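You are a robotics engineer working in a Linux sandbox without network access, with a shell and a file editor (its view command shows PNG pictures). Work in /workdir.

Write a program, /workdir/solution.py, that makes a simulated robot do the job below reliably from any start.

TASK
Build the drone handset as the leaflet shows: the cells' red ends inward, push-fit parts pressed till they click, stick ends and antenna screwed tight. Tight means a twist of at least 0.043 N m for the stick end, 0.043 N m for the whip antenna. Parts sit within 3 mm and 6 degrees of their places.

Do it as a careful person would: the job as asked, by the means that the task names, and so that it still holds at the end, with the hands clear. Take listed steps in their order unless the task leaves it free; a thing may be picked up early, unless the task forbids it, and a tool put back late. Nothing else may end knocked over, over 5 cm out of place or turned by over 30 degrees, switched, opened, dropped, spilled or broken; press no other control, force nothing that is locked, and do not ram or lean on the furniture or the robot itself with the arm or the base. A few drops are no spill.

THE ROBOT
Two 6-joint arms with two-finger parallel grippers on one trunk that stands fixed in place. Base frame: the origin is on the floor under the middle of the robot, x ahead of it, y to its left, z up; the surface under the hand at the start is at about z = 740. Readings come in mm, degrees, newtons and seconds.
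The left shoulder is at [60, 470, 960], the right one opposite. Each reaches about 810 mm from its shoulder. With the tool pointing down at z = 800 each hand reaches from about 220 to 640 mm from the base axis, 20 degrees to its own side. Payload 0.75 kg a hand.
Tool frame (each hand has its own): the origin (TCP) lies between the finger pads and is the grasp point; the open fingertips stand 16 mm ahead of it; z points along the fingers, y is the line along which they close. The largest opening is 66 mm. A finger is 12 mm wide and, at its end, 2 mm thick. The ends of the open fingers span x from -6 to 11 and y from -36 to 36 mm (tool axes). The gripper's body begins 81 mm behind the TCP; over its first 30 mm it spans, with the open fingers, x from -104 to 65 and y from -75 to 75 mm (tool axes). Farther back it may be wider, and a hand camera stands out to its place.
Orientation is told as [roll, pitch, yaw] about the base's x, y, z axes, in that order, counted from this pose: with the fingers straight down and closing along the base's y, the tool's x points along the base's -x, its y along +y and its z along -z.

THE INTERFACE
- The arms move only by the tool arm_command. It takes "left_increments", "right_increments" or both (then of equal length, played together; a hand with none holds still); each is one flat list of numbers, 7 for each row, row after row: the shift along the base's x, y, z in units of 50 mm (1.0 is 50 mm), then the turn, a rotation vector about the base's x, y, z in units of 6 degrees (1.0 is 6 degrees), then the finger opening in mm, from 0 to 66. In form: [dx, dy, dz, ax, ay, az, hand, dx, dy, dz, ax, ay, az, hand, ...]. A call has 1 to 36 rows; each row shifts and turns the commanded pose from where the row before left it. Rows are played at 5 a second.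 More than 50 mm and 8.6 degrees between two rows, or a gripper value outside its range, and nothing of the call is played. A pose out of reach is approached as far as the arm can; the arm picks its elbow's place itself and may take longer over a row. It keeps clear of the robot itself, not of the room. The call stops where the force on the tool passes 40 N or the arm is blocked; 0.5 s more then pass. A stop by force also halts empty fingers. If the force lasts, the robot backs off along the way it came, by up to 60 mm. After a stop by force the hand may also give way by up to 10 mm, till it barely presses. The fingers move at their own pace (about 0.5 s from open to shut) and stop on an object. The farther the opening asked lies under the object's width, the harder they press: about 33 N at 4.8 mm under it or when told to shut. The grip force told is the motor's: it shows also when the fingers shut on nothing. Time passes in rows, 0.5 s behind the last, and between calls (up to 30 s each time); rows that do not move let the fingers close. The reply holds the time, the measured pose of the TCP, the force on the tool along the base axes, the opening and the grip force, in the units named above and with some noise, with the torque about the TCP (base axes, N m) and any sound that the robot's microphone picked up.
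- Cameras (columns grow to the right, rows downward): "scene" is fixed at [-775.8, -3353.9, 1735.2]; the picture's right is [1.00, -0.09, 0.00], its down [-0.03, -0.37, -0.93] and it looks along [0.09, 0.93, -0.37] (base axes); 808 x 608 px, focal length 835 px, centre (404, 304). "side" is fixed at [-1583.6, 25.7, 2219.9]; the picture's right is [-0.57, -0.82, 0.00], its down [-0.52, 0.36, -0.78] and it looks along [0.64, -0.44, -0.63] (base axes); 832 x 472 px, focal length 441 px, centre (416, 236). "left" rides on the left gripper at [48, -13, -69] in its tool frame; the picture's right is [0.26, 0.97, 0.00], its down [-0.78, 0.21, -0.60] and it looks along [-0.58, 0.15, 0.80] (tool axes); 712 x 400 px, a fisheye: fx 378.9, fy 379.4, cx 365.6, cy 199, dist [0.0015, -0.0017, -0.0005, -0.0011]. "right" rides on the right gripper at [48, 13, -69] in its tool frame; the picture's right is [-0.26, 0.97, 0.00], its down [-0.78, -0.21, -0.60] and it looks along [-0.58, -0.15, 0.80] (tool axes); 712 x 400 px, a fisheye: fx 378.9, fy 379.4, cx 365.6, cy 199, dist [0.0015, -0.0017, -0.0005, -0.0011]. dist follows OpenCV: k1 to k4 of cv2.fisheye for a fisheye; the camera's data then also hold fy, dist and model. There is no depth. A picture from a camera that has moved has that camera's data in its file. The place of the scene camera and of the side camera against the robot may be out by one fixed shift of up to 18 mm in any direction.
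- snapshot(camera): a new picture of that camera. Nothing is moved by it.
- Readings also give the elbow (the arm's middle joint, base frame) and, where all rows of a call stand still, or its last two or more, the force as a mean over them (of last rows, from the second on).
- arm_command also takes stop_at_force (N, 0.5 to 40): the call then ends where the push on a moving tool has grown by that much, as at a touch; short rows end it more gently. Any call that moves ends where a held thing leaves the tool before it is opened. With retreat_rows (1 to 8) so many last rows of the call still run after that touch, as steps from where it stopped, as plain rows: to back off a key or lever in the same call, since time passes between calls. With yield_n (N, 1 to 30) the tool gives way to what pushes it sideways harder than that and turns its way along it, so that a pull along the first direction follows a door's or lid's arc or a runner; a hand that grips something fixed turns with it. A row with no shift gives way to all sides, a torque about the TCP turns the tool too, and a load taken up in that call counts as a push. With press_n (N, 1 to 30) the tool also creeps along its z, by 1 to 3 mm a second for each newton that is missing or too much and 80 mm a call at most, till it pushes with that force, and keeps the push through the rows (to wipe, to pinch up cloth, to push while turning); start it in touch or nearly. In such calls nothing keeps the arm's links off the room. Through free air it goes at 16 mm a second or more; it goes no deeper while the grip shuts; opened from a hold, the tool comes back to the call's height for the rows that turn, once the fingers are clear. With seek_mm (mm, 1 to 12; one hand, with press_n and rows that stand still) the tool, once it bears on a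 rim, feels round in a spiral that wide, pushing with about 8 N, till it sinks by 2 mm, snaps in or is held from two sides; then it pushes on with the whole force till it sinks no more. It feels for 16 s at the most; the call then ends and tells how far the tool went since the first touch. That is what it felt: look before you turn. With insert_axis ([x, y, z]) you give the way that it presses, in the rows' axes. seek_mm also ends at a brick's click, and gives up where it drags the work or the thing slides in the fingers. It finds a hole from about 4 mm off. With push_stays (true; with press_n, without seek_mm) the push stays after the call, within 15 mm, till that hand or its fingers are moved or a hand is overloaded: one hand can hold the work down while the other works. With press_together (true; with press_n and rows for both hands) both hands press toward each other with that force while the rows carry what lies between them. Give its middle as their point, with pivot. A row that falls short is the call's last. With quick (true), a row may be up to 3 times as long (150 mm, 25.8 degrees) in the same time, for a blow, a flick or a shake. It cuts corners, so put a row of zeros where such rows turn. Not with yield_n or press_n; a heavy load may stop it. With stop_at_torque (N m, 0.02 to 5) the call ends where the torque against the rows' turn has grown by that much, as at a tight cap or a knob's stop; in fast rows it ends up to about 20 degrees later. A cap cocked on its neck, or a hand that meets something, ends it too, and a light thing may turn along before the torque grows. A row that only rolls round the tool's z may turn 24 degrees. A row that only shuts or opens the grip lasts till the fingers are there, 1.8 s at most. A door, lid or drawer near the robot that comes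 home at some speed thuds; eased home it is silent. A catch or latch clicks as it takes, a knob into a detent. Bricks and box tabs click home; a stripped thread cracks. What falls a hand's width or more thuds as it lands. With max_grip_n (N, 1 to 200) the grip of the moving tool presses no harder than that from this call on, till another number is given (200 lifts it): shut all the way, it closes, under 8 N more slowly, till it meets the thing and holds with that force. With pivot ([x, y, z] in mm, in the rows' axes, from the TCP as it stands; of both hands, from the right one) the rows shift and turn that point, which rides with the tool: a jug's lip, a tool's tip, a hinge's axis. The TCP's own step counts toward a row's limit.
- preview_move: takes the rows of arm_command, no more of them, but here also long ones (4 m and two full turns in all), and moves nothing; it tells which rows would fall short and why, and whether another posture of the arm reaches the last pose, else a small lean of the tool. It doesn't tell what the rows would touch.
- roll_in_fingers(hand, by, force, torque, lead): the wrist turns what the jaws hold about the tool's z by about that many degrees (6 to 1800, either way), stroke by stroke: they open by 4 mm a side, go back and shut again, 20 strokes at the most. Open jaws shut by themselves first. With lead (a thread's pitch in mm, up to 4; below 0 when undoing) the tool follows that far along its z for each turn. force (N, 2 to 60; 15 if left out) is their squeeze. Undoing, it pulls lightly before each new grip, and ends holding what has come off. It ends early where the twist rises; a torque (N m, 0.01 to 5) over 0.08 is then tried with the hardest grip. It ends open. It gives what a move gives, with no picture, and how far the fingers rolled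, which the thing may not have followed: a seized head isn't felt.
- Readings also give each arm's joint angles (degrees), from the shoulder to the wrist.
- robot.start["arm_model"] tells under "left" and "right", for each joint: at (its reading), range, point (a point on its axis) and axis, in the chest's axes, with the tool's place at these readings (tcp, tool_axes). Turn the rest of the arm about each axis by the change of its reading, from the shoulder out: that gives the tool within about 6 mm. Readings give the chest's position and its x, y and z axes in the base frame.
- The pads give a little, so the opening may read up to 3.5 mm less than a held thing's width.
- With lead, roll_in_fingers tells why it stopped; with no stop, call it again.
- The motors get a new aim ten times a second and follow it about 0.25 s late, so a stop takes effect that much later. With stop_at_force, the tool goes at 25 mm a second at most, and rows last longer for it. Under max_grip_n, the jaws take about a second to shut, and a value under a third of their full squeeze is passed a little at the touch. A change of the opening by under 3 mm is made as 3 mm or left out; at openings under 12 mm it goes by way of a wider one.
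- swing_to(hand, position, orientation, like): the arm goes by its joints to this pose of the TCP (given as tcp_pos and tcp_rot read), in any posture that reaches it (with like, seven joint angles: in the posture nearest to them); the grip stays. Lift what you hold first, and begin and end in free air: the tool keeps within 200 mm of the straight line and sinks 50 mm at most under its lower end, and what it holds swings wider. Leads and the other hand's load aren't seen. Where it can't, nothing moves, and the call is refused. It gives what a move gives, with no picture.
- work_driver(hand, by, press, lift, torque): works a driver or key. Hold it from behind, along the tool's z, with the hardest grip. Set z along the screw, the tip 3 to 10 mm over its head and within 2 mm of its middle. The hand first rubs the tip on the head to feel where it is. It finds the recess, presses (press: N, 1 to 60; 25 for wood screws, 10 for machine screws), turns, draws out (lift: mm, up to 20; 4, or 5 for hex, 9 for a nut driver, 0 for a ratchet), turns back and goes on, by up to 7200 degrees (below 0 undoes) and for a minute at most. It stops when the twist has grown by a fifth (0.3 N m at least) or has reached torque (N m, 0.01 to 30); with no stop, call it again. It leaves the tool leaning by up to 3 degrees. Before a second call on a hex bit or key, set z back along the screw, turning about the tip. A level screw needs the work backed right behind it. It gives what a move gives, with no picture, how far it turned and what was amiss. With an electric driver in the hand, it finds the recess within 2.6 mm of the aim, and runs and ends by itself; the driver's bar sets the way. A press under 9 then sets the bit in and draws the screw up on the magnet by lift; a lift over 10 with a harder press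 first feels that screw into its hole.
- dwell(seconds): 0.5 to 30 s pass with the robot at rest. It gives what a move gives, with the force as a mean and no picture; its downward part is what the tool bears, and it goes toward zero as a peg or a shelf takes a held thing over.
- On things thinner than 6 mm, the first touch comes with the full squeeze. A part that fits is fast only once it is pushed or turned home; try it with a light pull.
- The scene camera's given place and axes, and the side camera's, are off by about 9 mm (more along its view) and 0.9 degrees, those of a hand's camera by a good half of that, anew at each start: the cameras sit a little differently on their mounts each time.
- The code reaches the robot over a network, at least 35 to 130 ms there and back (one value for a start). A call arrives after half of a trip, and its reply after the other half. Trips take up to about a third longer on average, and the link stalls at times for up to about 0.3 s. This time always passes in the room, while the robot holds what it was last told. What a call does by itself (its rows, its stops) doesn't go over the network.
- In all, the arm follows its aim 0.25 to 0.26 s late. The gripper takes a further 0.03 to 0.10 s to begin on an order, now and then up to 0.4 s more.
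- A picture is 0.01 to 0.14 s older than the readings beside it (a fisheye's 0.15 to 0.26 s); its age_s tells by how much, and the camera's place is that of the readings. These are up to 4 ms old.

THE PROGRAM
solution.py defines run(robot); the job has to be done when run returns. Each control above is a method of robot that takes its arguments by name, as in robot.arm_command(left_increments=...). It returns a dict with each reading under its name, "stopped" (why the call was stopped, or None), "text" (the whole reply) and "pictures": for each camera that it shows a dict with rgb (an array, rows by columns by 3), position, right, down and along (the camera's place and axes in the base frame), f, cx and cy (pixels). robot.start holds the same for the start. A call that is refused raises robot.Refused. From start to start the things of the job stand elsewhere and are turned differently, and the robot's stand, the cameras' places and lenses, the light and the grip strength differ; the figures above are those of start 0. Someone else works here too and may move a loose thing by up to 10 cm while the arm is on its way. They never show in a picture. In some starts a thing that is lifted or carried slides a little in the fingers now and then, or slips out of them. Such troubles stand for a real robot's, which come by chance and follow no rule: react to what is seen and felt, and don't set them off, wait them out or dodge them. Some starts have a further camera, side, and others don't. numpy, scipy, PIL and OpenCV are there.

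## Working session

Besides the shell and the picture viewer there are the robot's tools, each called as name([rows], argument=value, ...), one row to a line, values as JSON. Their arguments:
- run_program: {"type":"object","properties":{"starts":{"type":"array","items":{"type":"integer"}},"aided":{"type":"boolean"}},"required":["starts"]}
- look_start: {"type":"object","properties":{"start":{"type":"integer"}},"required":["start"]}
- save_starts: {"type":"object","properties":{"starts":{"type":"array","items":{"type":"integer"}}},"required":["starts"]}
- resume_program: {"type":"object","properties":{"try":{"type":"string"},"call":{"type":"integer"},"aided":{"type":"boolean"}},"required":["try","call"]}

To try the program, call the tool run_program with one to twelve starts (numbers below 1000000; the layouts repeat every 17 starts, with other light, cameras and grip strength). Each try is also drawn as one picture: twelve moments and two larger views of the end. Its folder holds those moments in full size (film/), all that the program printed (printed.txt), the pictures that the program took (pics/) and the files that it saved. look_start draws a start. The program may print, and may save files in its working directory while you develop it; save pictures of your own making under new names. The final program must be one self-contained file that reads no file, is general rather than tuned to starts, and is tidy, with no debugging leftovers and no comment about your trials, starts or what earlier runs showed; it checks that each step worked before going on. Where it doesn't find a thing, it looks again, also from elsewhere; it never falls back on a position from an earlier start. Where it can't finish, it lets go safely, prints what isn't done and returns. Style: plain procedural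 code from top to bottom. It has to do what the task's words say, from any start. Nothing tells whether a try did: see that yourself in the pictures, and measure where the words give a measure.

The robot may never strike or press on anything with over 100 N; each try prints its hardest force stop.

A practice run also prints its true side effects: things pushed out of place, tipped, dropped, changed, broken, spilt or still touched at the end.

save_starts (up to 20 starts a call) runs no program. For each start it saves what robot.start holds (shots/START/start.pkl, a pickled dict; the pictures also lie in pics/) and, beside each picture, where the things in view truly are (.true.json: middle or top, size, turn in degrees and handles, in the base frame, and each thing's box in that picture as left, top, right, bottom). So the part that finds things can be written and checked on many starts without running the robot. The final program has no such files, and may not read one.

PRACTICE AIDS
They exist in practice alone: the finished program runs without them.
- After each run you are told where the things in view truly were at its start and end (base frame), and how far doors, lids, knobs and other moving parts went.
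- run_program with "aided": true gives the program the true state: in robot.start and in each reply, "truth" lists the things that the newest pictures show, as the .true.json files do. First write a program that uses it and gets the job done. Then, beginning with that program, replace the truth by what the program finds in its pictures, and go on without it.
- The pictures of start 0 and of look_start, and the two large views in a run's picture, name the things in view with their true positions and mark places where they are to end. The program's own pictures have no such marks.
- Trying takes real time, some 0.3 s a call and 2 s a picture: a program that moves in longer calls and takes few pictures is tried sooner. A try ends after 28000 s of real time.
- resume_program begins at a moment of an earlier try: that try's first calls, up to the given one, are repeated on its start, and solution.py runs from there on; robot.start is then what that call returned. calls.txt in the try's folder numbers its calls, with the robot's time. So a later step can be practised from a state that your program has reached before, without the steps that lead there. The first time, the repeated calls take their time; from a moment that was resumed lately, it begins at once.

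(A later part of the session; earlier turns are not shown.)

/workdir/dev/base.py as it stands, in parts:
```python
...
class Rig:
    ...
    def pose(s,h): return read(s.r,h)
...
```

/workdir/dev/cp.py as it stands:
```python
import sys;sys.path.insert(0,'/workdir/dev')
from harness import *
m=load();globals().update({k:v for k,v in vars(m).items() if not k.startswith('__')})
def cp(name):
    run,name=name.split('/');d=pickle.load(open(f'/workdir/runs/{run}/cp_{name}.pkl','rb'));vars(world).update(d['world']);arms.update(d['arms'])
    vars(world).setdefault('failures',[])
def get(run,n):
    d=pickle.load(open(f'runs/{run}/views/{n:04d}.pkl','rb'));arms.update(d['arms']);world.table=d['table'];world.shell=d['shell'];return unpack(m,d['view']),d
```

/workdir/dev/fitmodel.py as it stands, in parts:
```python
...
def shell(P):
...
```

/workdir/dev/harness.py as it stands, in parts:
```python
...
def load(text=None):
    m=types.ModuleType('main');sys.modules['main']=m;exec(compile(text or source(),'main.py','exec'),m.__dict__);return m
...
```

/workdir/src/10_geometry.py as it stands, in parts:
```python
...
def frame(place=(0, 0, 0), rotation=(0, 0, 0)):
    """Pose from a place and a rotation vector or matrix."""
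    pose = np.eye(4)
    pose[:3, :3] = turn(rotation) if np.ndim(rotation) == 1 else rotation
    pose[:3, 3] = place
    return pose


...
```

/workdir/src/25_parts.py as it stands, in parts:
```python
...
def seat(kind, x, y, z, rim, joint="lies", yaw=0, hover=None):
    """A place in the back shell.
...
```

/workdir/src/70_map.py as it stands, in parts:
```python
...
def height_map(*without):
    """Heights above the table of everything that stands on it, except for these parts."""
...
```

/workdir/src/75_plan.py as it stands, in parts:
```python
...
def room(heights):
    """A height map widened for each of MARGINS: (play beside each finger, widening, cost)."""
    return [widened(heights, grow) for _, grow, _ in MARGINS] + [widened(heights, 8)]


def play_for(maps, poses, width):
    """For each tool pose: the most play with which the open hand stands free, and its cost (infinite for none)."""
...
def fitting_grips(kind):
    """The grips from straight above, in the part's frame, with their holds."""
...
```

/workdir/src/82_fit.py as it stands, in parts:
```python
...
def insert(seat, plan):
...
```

View /tmp/m.jpg

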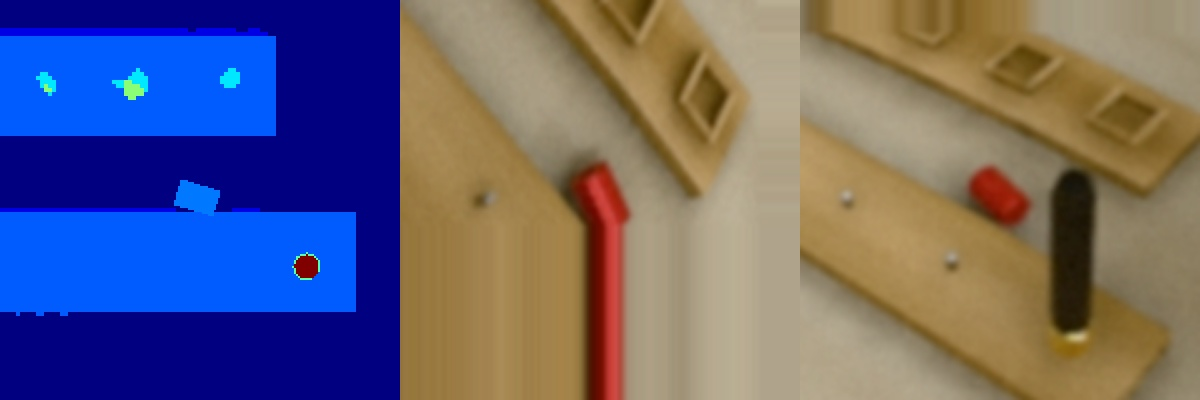

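```bash
cd /workdir && W=120 ./tr 040_start5 820 902 | grep -E "# (enter|hover|hand |slid|work)" | sed -E 's/switch //' | cut -c1-72 | awk 'NR<=34' | paste - - | cut -c1-150; for s in 0 1 2 3 4 5; do grep -E "# (SEAT|enter)" runs/040_start$s/trace.txt | awk '/SEAT/{if(k!="")printf "%s:%s ",k,n; k=$4;n=0;next}{n=$NF}END{print k":"n}'; done
```

```text
[828] # hand 0.61 [-0.2 -0.6 0.1 0.4 -0.1 0.1] TRUE 320 102 772 -76 0	[830] # work 0.51 [ 0. -0.2 -0.1 -0.1 -0. 0. ] TRUE 498 198 746 90 0
[832] # work 0.5 [-0. -0.1 -0. 0. 0. 0. ] TRUE 498 198 746 90 0	[832] # hover [-0.1 0. 0.3 0.6 0.7 0.5]
[833] # enter [-0.1 0. 0.4 -1.4 0.2 10.6] 1.9 -0.3 0	[834] # enter [-0.1 -0.4 0.5 0.3 0.2 8.6] -0.1 1.0 0
[835] # enter [-0.1 -0.4 0.5 0.3 0.1 7.2] -1.5 2.6 0	[836] # work 0.51 [ 0. -0.1 -0. 0. 0.1 0. ] TRUE 498 198 746 90 0
[837] # enter [-0.1 -0.5 0.5 0.4 0.2 7.4] -1.3 2.6 1	[838] # work 0.52 [-0. -0.1 -0. -0. -0. 0. ] TRUE 498 198 746 90 0
[839] # enter [-0.2 -0.8 0.4 0.6 0.2 7. ] -1.7 2.2 2	[840] # work 0.6 [-0. 0. -0. 0.1 -0. -0. ] TRUE 498 198 746 90 0
[841] # enter [-0.1 -0.7 0.6 0.3 0.2 6.5] -2.2 4.7 3	[842] # work 0.6 [-0. -0. -0. 0. 0. -0.] TRUE 498 198 746 90 0
[843] # enter [-0.3 -0.7 0.6 0.3 0.3 6.7] -2.0 2.6 4	[844] # work 0.6 [-0. 0. -0. 0. 0. -0.] TRUE 498 198 746 90 0
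[845] # enter [-0.2 -0.7 0.4 0.3 0.3 6.6] -2.1 2.7 5	[846] # work 0.61 [-0. 0. -0. -0. -0. -0.] TRUE 498 198 746 90 0
[847] # enter [-0.2 -0.4 0.7 0.3 0.3 6.6] -2.1 4.2 6	[848] # work 0.61 [-0. -0. -0. 0. 0. -0.] TRUE 498 198 746 90 0
[849] # enter [-0.3 -0.4 0.6 0.3 0.3 6.6] -2.1 3.1 7	[850] # work 0.6 [-0. 0. -0. -0. 0. -0.] TRUE 498 198 746 90 0
[851] # enter [-0.3 -0.3 0.8 0.5 0.1 6.7] -2.0 4.2 8	[852] # work 0.56 [-0. 0. -0.1 0. 0. -0. ] TRUE 498 198 746 90 0
[853] # enter [-0.5 -0.5 0.9 0.2 0.3 7.2] -1.5 3.2 9	[854] # work 0.55 [-0. -0. -0.1 -0. 0. 0. ] TRUE 498 198 746 90 0
[855] # enter [-0.5 -0.5 0.9 0.3 0.3 6.8] -1.9 3.9 10	[856] # work 0.6 [-0. 0. 0. 0. -0. -0.] TRUE 498 198 746 90 0
[857] # enter [-0.5 -0.4 0.9 0.4 0.3 6.5] -2.2 5.3 11	[858] # work 0.61 [-0.1 0. -0. 0. -0. -0. ] TRUE 498 198 746 90 0
[859] # enter [-0.4 -0.3 1. 0.1 0.3 7.2] -1.5 2.3 12	[860] # work 0.55 [ 0. -0. -0.1 -0. 0.1 0. ] TRUE 498 198 746 90 0
[861] # enter [-0.6 -0.4 1.2 0.2 0.3 6.6] -2.1 4.2 13	[862] # work 0.59 [-0. 0. -0. 0. 0. 0.] TRUE 498 198 746 90 0
0:0 1:0 2:0 3:1 4:0 5:0 6:0 7:0 8:5 9:0 10:0 11:1 12:0 13:4 14:0 15:0 16:0 17:0 18:5
0:1 1:0 2:1 3:0 4:0 5:0 6:1 7:3 8:0 9:0 10:0 11:1 12:1 13:2 14:0 15:0 16:0 17:0 18:0
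0:0 1:0 2:0 3:0 4:0 5:0 6:4 7:2 8:1 9:0 10:0 11:0 12:7 13:1 14:0 15:0 16:0 17:0 18:4
0:1 1:0 2:0 3:0 4:7 5:0 6:1 7:6 8:3 9:2 10:2 11:1 12:0 13:0 14:0 15:0 16:0 17:0 18:1
0:1 1:0 2:0 3:1 4:0 5:0 6:2 7:1 8:1 9:15 10:0 11:1 12:0 13:2 14:0 15:0 16:0 17:0 18:0
0:0 1:0 2:1 3:1 4:0 5:0 6:1 7:3 8:10 9:0 10:14 11:2 12:15
```

```bash
cd /workdir && W=100 ./tr 040_start5 845 857 | grep -v "#"; W=100 ./tr 040_start5 862 902 | grep -E "# (enter|hover)" | awk 'NR%3==0' | cut -c1-70; W=100 ./tr 040_start4 470 600 | grep -E "# (SEAT|enter|pressed|home)" | awk '/SEAT 9/{p=1} /SEAT 10/{p=0} p' | cut -c1-70 | paste - -; C=700x560 ./mont 040_start5 2 0.95 862 898
```

```text
[845] l 5 [501.9,296.2,780.4] [3.1,0.0,-1.5] F [-6.4,4.6,5.6] g 12.8 33.8 t 1352.2 
[847] l 5 [502.0,296.2,780.4] [3.1,0.2,-1.3] F [-7.2,3.6,7.1] g 12.8 32.7 t 1355.3 
[849] l 5 [502.0,296.3,780.4] [2.9,0.3,-1.3] F [-6.3,4.2,6.0] g 12.8 33.2 t 1358.1 
[851] l 5 [502.2,296.1,780.5] [2.9,0.3,-1.2] F [0.4,1.4,7.1] g 12.8 33.3 t 1361.2 
[853] l 5 [502.0,296.1,781.0] [2.8,0.2,-1.3] F [-2.6,3.2,6.1] g 12.8 32.8 t 1364.2 
[855] l 5 [502.0,296.1,780.5] [2.7,0.2,-1.4] F [-5.8,4.0,6.8] g 12.8 33.2 t 1366.9 
[857] l 5 [502.2,296.1,780.3] [2.7,0.2,-1.4] F [0.8,0.7,8.2] g 12.8 32.7 t 1369.7 
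[869] # hover [-0. -0.1 0.1 0.7 0.2 1.6]
[873] # enter [ 0.1 -0.8 0.2 0.4 0.3 7.9] -0.8 1.9 1
[878] # enter [ 0.1 -0.6 0.4 0.3 0.5 7.2] -1.5 2.6 3
[884] # enter [-0.1 -0.6 0.6 0.5 0.5 6.8] -1.9 3.3 6
[890] # enter [-0.2 -0.5 1.1 0.2 0.4 7.4] -1.3 3.5 9
[896] # enter [-0.5 -0.4 1.1 0.5 0.4 7.1] -1.6 4.5 12
[902] # enter [-0.6 0. 1.1 -0.1 -0.1 7.8] -0.9 4.0 15
[492] # SEAT 9 switch real 1454	[504] # pressed 3 -inf 5.68
[505] # pressed 3 -inf 0.08	[519] # pressed 3 -inf 5.61
[520] # pressed 3 -inf 0.09	[536] # enter [-0.1 0.1 0.2 0. 0.2 11.3] 2.6 -0.6 0
[537] # enter [-0.6 0.1 -0.1 0. -0.4 8.6] -0.1 3.4 0	[539] # enter [-0.6 0.2 -0.1 -0.1 -0.2 9. ] 0.3 2.5 1
[541] # enter [-0.6 0. 0. 0.1 0.1 8.7] -0.0 3.0 2	[543] # enter [-0.7 0.2 0.1 -0.2 -0.3 8.6] -0.1 2.3 3
[545] # enter [-0.6 0.1 0.3 0.1 -0.1 8.1] -0.6 3.9 4	[547] # enter [-0.7 0. 0.2 0. -0.2 8.4] -0.3 2.7 5
[549] # enter [-0.5 -0. 0.2 0. -0.3 8.2] -0.5 4.2 6	[551] # enter [-0.7 0.1 0.5 0. -0.3 8.2] -0.5 3.6 7
[553] # enter [-0.8 -0. 0.4 0.1 -0.2 8.3] -0.4 3.0 8	[555] # enter [-0.6 0. 0.7 -0.1 -0. 8.2] -0.5 2.8 9
[557] # enter [-0.8 0.3 0.6 0.1 -0.3 7.1] -1.6 4.1 10	[559] # enter [-0.6 -0. 0.8 0.8 0.3 7.5] -1.2 2.2 11
[561] # enter [-0.6 0.2 0.5 0.2 -0.2 7.2] -1.5 3.3 12	[563] # enter [-0.7 0.1 0.4 0.2 -0.4 6.9] -1.8 5.2 13
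[565] # enter [-0.2 -0.1 0.4 0.3 0.3 7. ] -1.7 4.7 14	[567] # enter [-0.4 0. 0.1 0.3 -0.8 5.8] -2.9 4.4 15
[568] # pressed 6 0 0.31	[569] # pressed 13 1 4.39
[570] # home 1 [-0.4 0.1 0.2 0.4 -0.2 1.3]	Traceback (most recent call last):
  File "/workdir/./mont", line 8, in <module>
    im=cv2.imread(sorted(glob.glob(f'/workdir/runs/{r}*/dbg/{int(n):04d}_*'))[0])
                  ~~~~~~~~~~~~~~~~~~~~~~~~~~~~~~~~~~~~~~~~~~~~~~~~~~~~~~~~~~~^^^
IndexError: list index out of range
```

View /tmp/m.jpg

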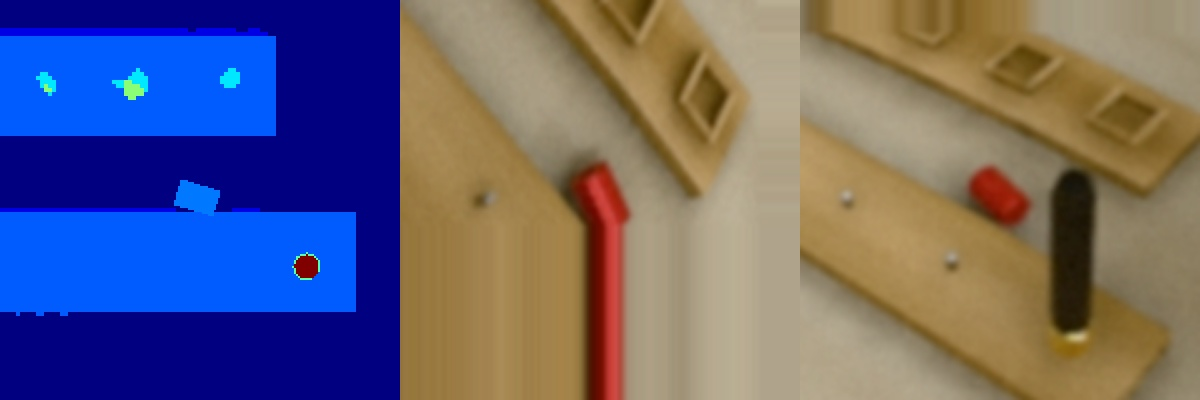

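```bash
cd /workdir && for s in 1 3 4; do grep -E "# (stroke|SEAT 1[678]|screwtrue)" runs/040_start$s/trace.txt | python3 -c "
import sys,re
t=''
for l in sys.stdin:
    if 'SEAT' in l: print('== $s',l.split('SEAT')[1][:14]);continue
    if 'screwtrue' in l: t=l.split('screwtrue')[1].strip();continue
    a=re.match(r'.*stroke (\d+) (\d+) \[(.*?)\] (\S+) \[(.*?)\] (\S+) (\S+) (\S+)',l).groups()
    if int(a[0]) in(0,2) or int(a[0])>=(6 if 'x' else 0)-2: print(a[0],a[1],'|',' '.join('%2d'%round(100*float(v)) for v in a[4].split(',')),'|',a[6],'|',t)
" > /tmp/s$s; done; paste /tmp/s1 /tmp/s3 /tmp/s4 | expand -t 62 | cut -c1-186
```

```text
== 1  16 stick end                                            == 3  16 stick end                                            == 4  16 stick end 
0 8 | 10 10  5 13 13 14 10 | 12.4 | 445 192 788 107 0         0 8 | 13 12 12 14 14 12 17 | 12.3 | 442 191 788 84 0          0 8 |  6 11 13  8 11  6 11 | 12.4 | 445 161 788 -72 0
2 8 | 15 10  9  9  9 10  9 | 12.3 | 445 191 787 -65 0         2 8 |  8 15 11 13 14 11  8 | 12.3 | 442 191 787 -95 0         2 8 |  8  5  8 11 10  6 11 | 12.4 | 445 162 787 114 0
4 8 | 14 11 14 15 14 16 14 | 12.2 | 445 192 786 117 0         4 8 | 14 11 19 14 11 15  7 | 12.3 | 442 191 786 86 0          4 8 | 11  9 11  7  8  8 11 | 12.2 | 444 162 786 -63 0
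5 8 | 11 14 15 13 18 13  9 | 12.2 | 445 192 786 -153 0        5 8 | 14 10 16  9 13 12 13 | 12.3 | 442 191 786 177 0         5 8 | 11 11 14  9 16 11  9 | 12.0 | 444 162 786 27 0
6 8 | 15 19 10 15 12 11 15 | 12.2 | 445 192 785 -62 0         6 8 | 13 13 15 11 11 12 14 | 12.3 | 442 191 785 -93 0         6 8 | 11  6 11  3 10 12  5 | 12.0 | 445 162 785 116 0
7 8 | 14 12 20 18 17 16 19 | 12.4 | 445 192 784 27 0          7 8 | 11 13 12 10 12 20 18 | 12.5 | 442 191 784 -2 0          7 8 | 14 13 12 18 10 13 14 | 12.2 | 444 162 784 -154 0
8 8 | 16 14 16 12 14 14 15 | 12.4 | 445 192 784 -110 0        8 8 | 19 18 12 12 16 15 16 | 12.5 | 442 192 784 -141 0        8 8 | 13 10 15 18 13 15 14 | 12.2 | 444 162 784 74 0
9 8 | 17 17 16 17 18 12 16 | 12.4 | 445 192 784 -111 0        9 8 | 11 15 16 11 16 19 16 | 12.5 | 442 192 784 -141 0        9 8 | 15 18 14 17  9 16 11 | 12.2 | 444 162 784 74 0
11 12 | 18 14 17 15 18 19 15 | 12.2 | 445 192 784 -111 0      10 8 | 17 15 14 10 21 16 17 | 12.5 | 442 192 784 -141 0       10 8 | 13  9 10 15 15 11 21 | 12.2 | 444 162 784 74 0
12 16 | 14 17 15 18 22 22 11 | 11.8 | 445 192 784 -115 0      11 12 | 18 17 16  1 12 14  9 | 0.0 | 442 192 784 -141 0       11 12 | 14 10 14 18 14 21 12 | 12.2 | 444 162 784 73 0
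13 22 | 20 20 14 16 21 13 17 | 11.5 | 445 192 784 -118 0      12 16 | 14 11 11 11 13 12 16 | 0.0 | 457 181 785 -143 4       12 16 |  9 22 18 17 13 15 18 | 12.0 | 444 162 784 69 0
14 33 | 25 32 20 25 30 22 14 | 11.2 | 445 192 784 -118 0      13 22 |  7 13  9  9 11 12 10 | 0.0 | 461 176 785 -143 4       13 22 | 10 16 22  8 13 20 19 | 12.0 | 444 162 784 67 0
== 1  17 stick end                                            14 33 | 11 10 13 11 12 10  5 | 0.0 | 462 175 785 -143 5       14 33 | 18 28 31 17 14 32 24 | 11.5 | 444 162 784 67 0
0 8 | 15 15 17 15  7 13 18 | 12.2 | 445 301 788 -38 0         == 3  17 stick end                                            == 4  17 stick end 
2 8 | 13 16 14 13 16 14 16 | 12.3 | 445 302 787 144 0         0 8 | 14 10  6 12  6 13 13 | 12.5 | 448 283 788 18 0          == 4  18 antenna re
4 8 | 16 17 15  4 17 16 14 | 12.3 | 445 302 786 -34 0         2 8 | 15  9 13 12 11  7  7 | 12.3 | 448 283 787 -154 0        0 8 |  9 15 13  9 11  8  6 | 10.9 | 
5 8 | 17  7 14 11 15 13 16 | 12.4 | 445 302 786 57 0          4 8 |  7 12 12  6 15  9  8 | 12.3 | 448 283 786 30 0          2 8 |  9  7 11 11 10 15 10 | 10.9 | 
6 8 | 14 12 19 13 16 12 12 | 12.4 | 445 302 785 148 0         5 8 |  9 12 11  8  7  6  7 | 12.3 | 448 283 786 121 0         4 8 | 22 19 19 13 16 18 12 | 1.1 | 
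7 8 | 13 17 15 17 16 18 17 | 12.4 | 445 302 784 -121 0        6 8 | 11 10  9  6  7  5 11 | 12.1 | 448 283 785 -148 0        5 8 | -2 20 12 22 12 11 15 | 0.0 | 502 236 779 125 0
8 8 | 18 17 17 15 19 13 16 | 12.4 | 445 302 784 109 0         7 8 |  7  7  9 10 12 16  2 | 0.0 | 448 283 784 -58 0          6 8 |  8 14 11  9 11  8  7 | 0.0 | 484 262 779 141 0
11 12 | 19 19 17 14 18 20 16 | 12.3 | 445 302 784 107 0       8 8 | 22  3 22 21  8 11 18 | 0.0 | 443 284 784 166 0          7 8 |  8 12 12 13 10  7 10 | 0.0 | 484 262 779 141 0
12 16 | 18 20 20 16 18 19 21 | 12.0 | 445 302 784 102 0       9 8 | 16 16 10  7  4 13 13 | 0.0 | 467 274 785 159 4          8 8 |  4 12 11  8 13 10 12 | 0.0 | 484 262 779 141 0
13 22 | 20 24 21 13 17 24 21 | 11.8 | 445 302 784 102 0       10 8 | 12 14 10 13 11 10 12 | 0.0 | 466 274 785 158 4         9 8 |  7 14 11  9 11  6  6 | 0.0 | 484 262 779 141 0
14 33 | 19 29 23 15 29 24 21 | 11.5 | 445 302 784 102 0       11 12 |  9 10 11 13  9 11 14 | 0.0 | 468 274 785 158 4        10 8 |  5 10 13 12  9 12  6 | 0.0 | 484 262 779 141 0
== 1  18 antenna re                                           12 16 | 13 13 14 14 12  6 10 | 0.0 | 467 274 785 158 4        11 12 | 11 15 12 12  5  9 14 | 0.0 | 484 262 779 141 0
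0 8 | 11 13 14 14 13 15 11 | 10.9 | 500 247 781 138 0         13 22 | 14 17 15 14  9 17 14 | 0.0 | 469 273 785 158 4        12 16 |  9 15 15 13 12 12 10 | 0.6 | 484 262 779 141 0
2 8 | 17 16 15 12 13 15 14 | 10.9 | 500 249 780 -47 0         14 33 | 13 12 14 18 14 14 12 | 0.0 | 468 273 785 158 4        13 22 | 12  7 10  5  9  9 14 | 0.0 | 484 262 779 141 0
4 8 | 17 13 16 14 17 17 14 | 11.1 | 500 248 779 127 0         == 3  18 antenna re                                           14 33 |  8 10  8  9  9  3  7 | 0.0 | 484 262 779 141 0
5 8 | 16 21 19 12 23 22 14 | 11.1 | 500 248 779 117 0         0 8 | 14  7 15 16  9 10 12 | 11.0 | 520 216 781 131 0         
6 8 | 18 22 20 12 15 20 17 | 11.2 | 500 248 779 116 0                                                                       
11 12 | 15 16 13 19 15 21 -2 | 0.0 | 500 248 779 116 0                                                                      
12 16 |  9  9  7  9 12 12 11 | 0.0 | 540 241 779 115 0                                                                      
13 22 |  7  7 10 11 10 14 10 | 0.0 | 542 243 779 116 0                                                                      
14 33 |  4  8  7  9 13 12 13 | 0.0 | 542 243 779 117 0                                                                      
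```

```bash
cd /workdir && grep -l crack runs/*/trace.txt; for s in 0 1 2 3 4 5; do grep -B4 "# hand speaker" runs/040_start$s/trace.txt | grep "# gripped" | cut -c1-80; done; cat > /tmp/a.py <<'E'
import sys;sys.path.insert(0,'/workdir/dev')
from cp import *
cp('040_start2/done5');seat=SEATS[6];maps=room(height_map())
for tip in (7,6,5,4.5,4):
    KINDS['speaker'].tip=tip;grip,hold=fitting_grips('speaker')[0]
    goals=np.array([seat.pose@frame(rotation=y*Z) for y in range(0,360,15)])
    print(tip,play_for(maps,world.shell@goals@grip,hold.width-4.5)[0])
log=pickle.load(open('runs/040_start2/log.pkl','rb'));print([ (k,v) for k,v in log[-30][3].items() if k.startswith('left')])
print({k for l in log for k in l[3]})
E
python3 /tmp/a.py; for s in 0 1 2 3 4 5; do grep -E "# gripped" runs/040_start$s/trace.txt; done | python3 -c "
import sys,re,numpy as np
A=np.array([re.findall(r'-?[\d.]+',l.split('gripped')[1]) for l in sys.stdin],float);print(len(A),A.mean(0).round(1),A.std(0).round(1));print(np.percentile(abs(A[:,3:6]),[50,90,99],axis=0))"
```

```text
[316] # gripped [ 0.1 -0.3 -0.2 -1.1  0.4 -1.2] 24.2 26.0
[351] # gripped [ 0.2 -0.6  0.1 -2.8  0.   0.1] 24.4 26.0
[365] # gripped [ 0.1 -0.2 -0.2 -0.6  0.9  0.2] 24.3 26
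[326] # gripped [-0.1  0.1 -0.1  0.4  0.4 -0.4] 24.5 26.0
[342] # gripped [-0.  -0.1  0.  -0.2  0.2  0.3] 24.5 26
[381] # gripped [-0.   0.   0.1 -0.4 -0.  -0.4] 24.2 26
[343] # gripped [ 0.1 -0.1 -0.1  1.7 -1.9 -0.4] 24.4 26.0
[359] # gripped [-0.1 -0.4  0.  -1.3  0.4 -1. ] 24.4 26
[620] # gripped [-0.2 -0.  -0.6  0.1 -0.6  1.5] 24.4 26.0
[639] # gripped [ 0.1  0.3  0.  -2.8 -0.4 -1.5] 24.4 26
7 [0. 0. 0. 0. 0. 0. 2. 2. 2. 0. 0. 0. 0. 0. 0. 0. 2. 2. 2. 0. 0. 0. 0. 0.]
6 [0. 0. 0. 0. 0. 0. 2. 2. 2. 0. 0. 0. 0. 0. 0. 0. 2. 2. 2. 0. 0. 0. 0. 0.]
5 [0. 0. 0. 0. 0. 0. 0. 0. 0. 0. 0. 0. 0. 0. 0. 0. 0. 0. 0. 0. 0. 0. 0. 0.]
4.5 [0. 0. 0. 0. 0. 0. 0. 0. 0. 0. 0. 0. 0. 0. 0. 0. 0. 0. 0. 0. 0. 0. 0. 0.]
4 [0. 0. 0. 0. 0. 0. 0. 0. 0. 0. 0. 0. 0. 0. 0. 0. 0. 0. 0. 0. 0. 0. 0. 0.]
[('left_tcp_pos', [539.7, 315.5, 824.1]), ('left_tcp_rot', [-3.1, -0.3, -33.9]), ('left_ft_force', [-0.9, -1.0, -0.9]), ('left_moment', [0.14, 0.07, 0.18]), ('left_finger_gap', 10.8), ('left_grip_force', 15.4), ('left_joint angles', [16.6, 39.3, 0.0, 76.5, 3.4, 64.9, -18.8]), ('left_elbow', [285.9, 402.1, 1154.1]), ("left joints allow a turn about the tool's z of", [150.0, -190.0])]
{'right_moment', 'left_moment', 'left_finger_gap', "left joints allow a turn about the tool's z of", 'stopped in row 3 (right hand)', 'heard', 'right_tcp_rot', 'left_elbow', 'left_ft_force', 'right_mean force', "right joints allow a turn about the tool's z of", 'left_tcp_pos', 'right_joint angles', 'right_tcp_pos', 'right_grip_force', 'left_joint angles', 'left_grip_force', 'left_tcp_rot', 'chest axes', 'right_ft_force', 'time', 'stopped', 'chest position', 'text', 'right_elbow', 'left_mean force', 'right_finger_gap'}
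242 [ 0.   0.   0.  -0.2  0.   0.1 19.3 21. ] [ 0.2  0.3  0.2  1.1  0.9  0.7 10.1 10.1]
[[0.5   0.5   0.6  ]
 [1.8   1.59  1.1  ]
 [3.331 2.718 1.8  ]]
```

```bash
cd /workdir && n=$(grep "# close knob" runs/040_start3/trace.txt | tr -d '[]' | cut -d' ' -f1 | head -2 | tr '\n' ' '); d=$(grep -E "# done (knob|stick|cell)" runs/040_start3/trace.txt | tr -d '[]' | cut -d' ' -f1 | awk 'NR%2==1' | tr '\n' ' '); a=$(grep -E "# done (antenna)" runs/040_start2/trace.txt | tr -d '[]' | cut -d' ' -f1); C=640x520 ./mont 040_start3 3 0.7 $n $d 040_start2:$a
```

```text
(no output)
```

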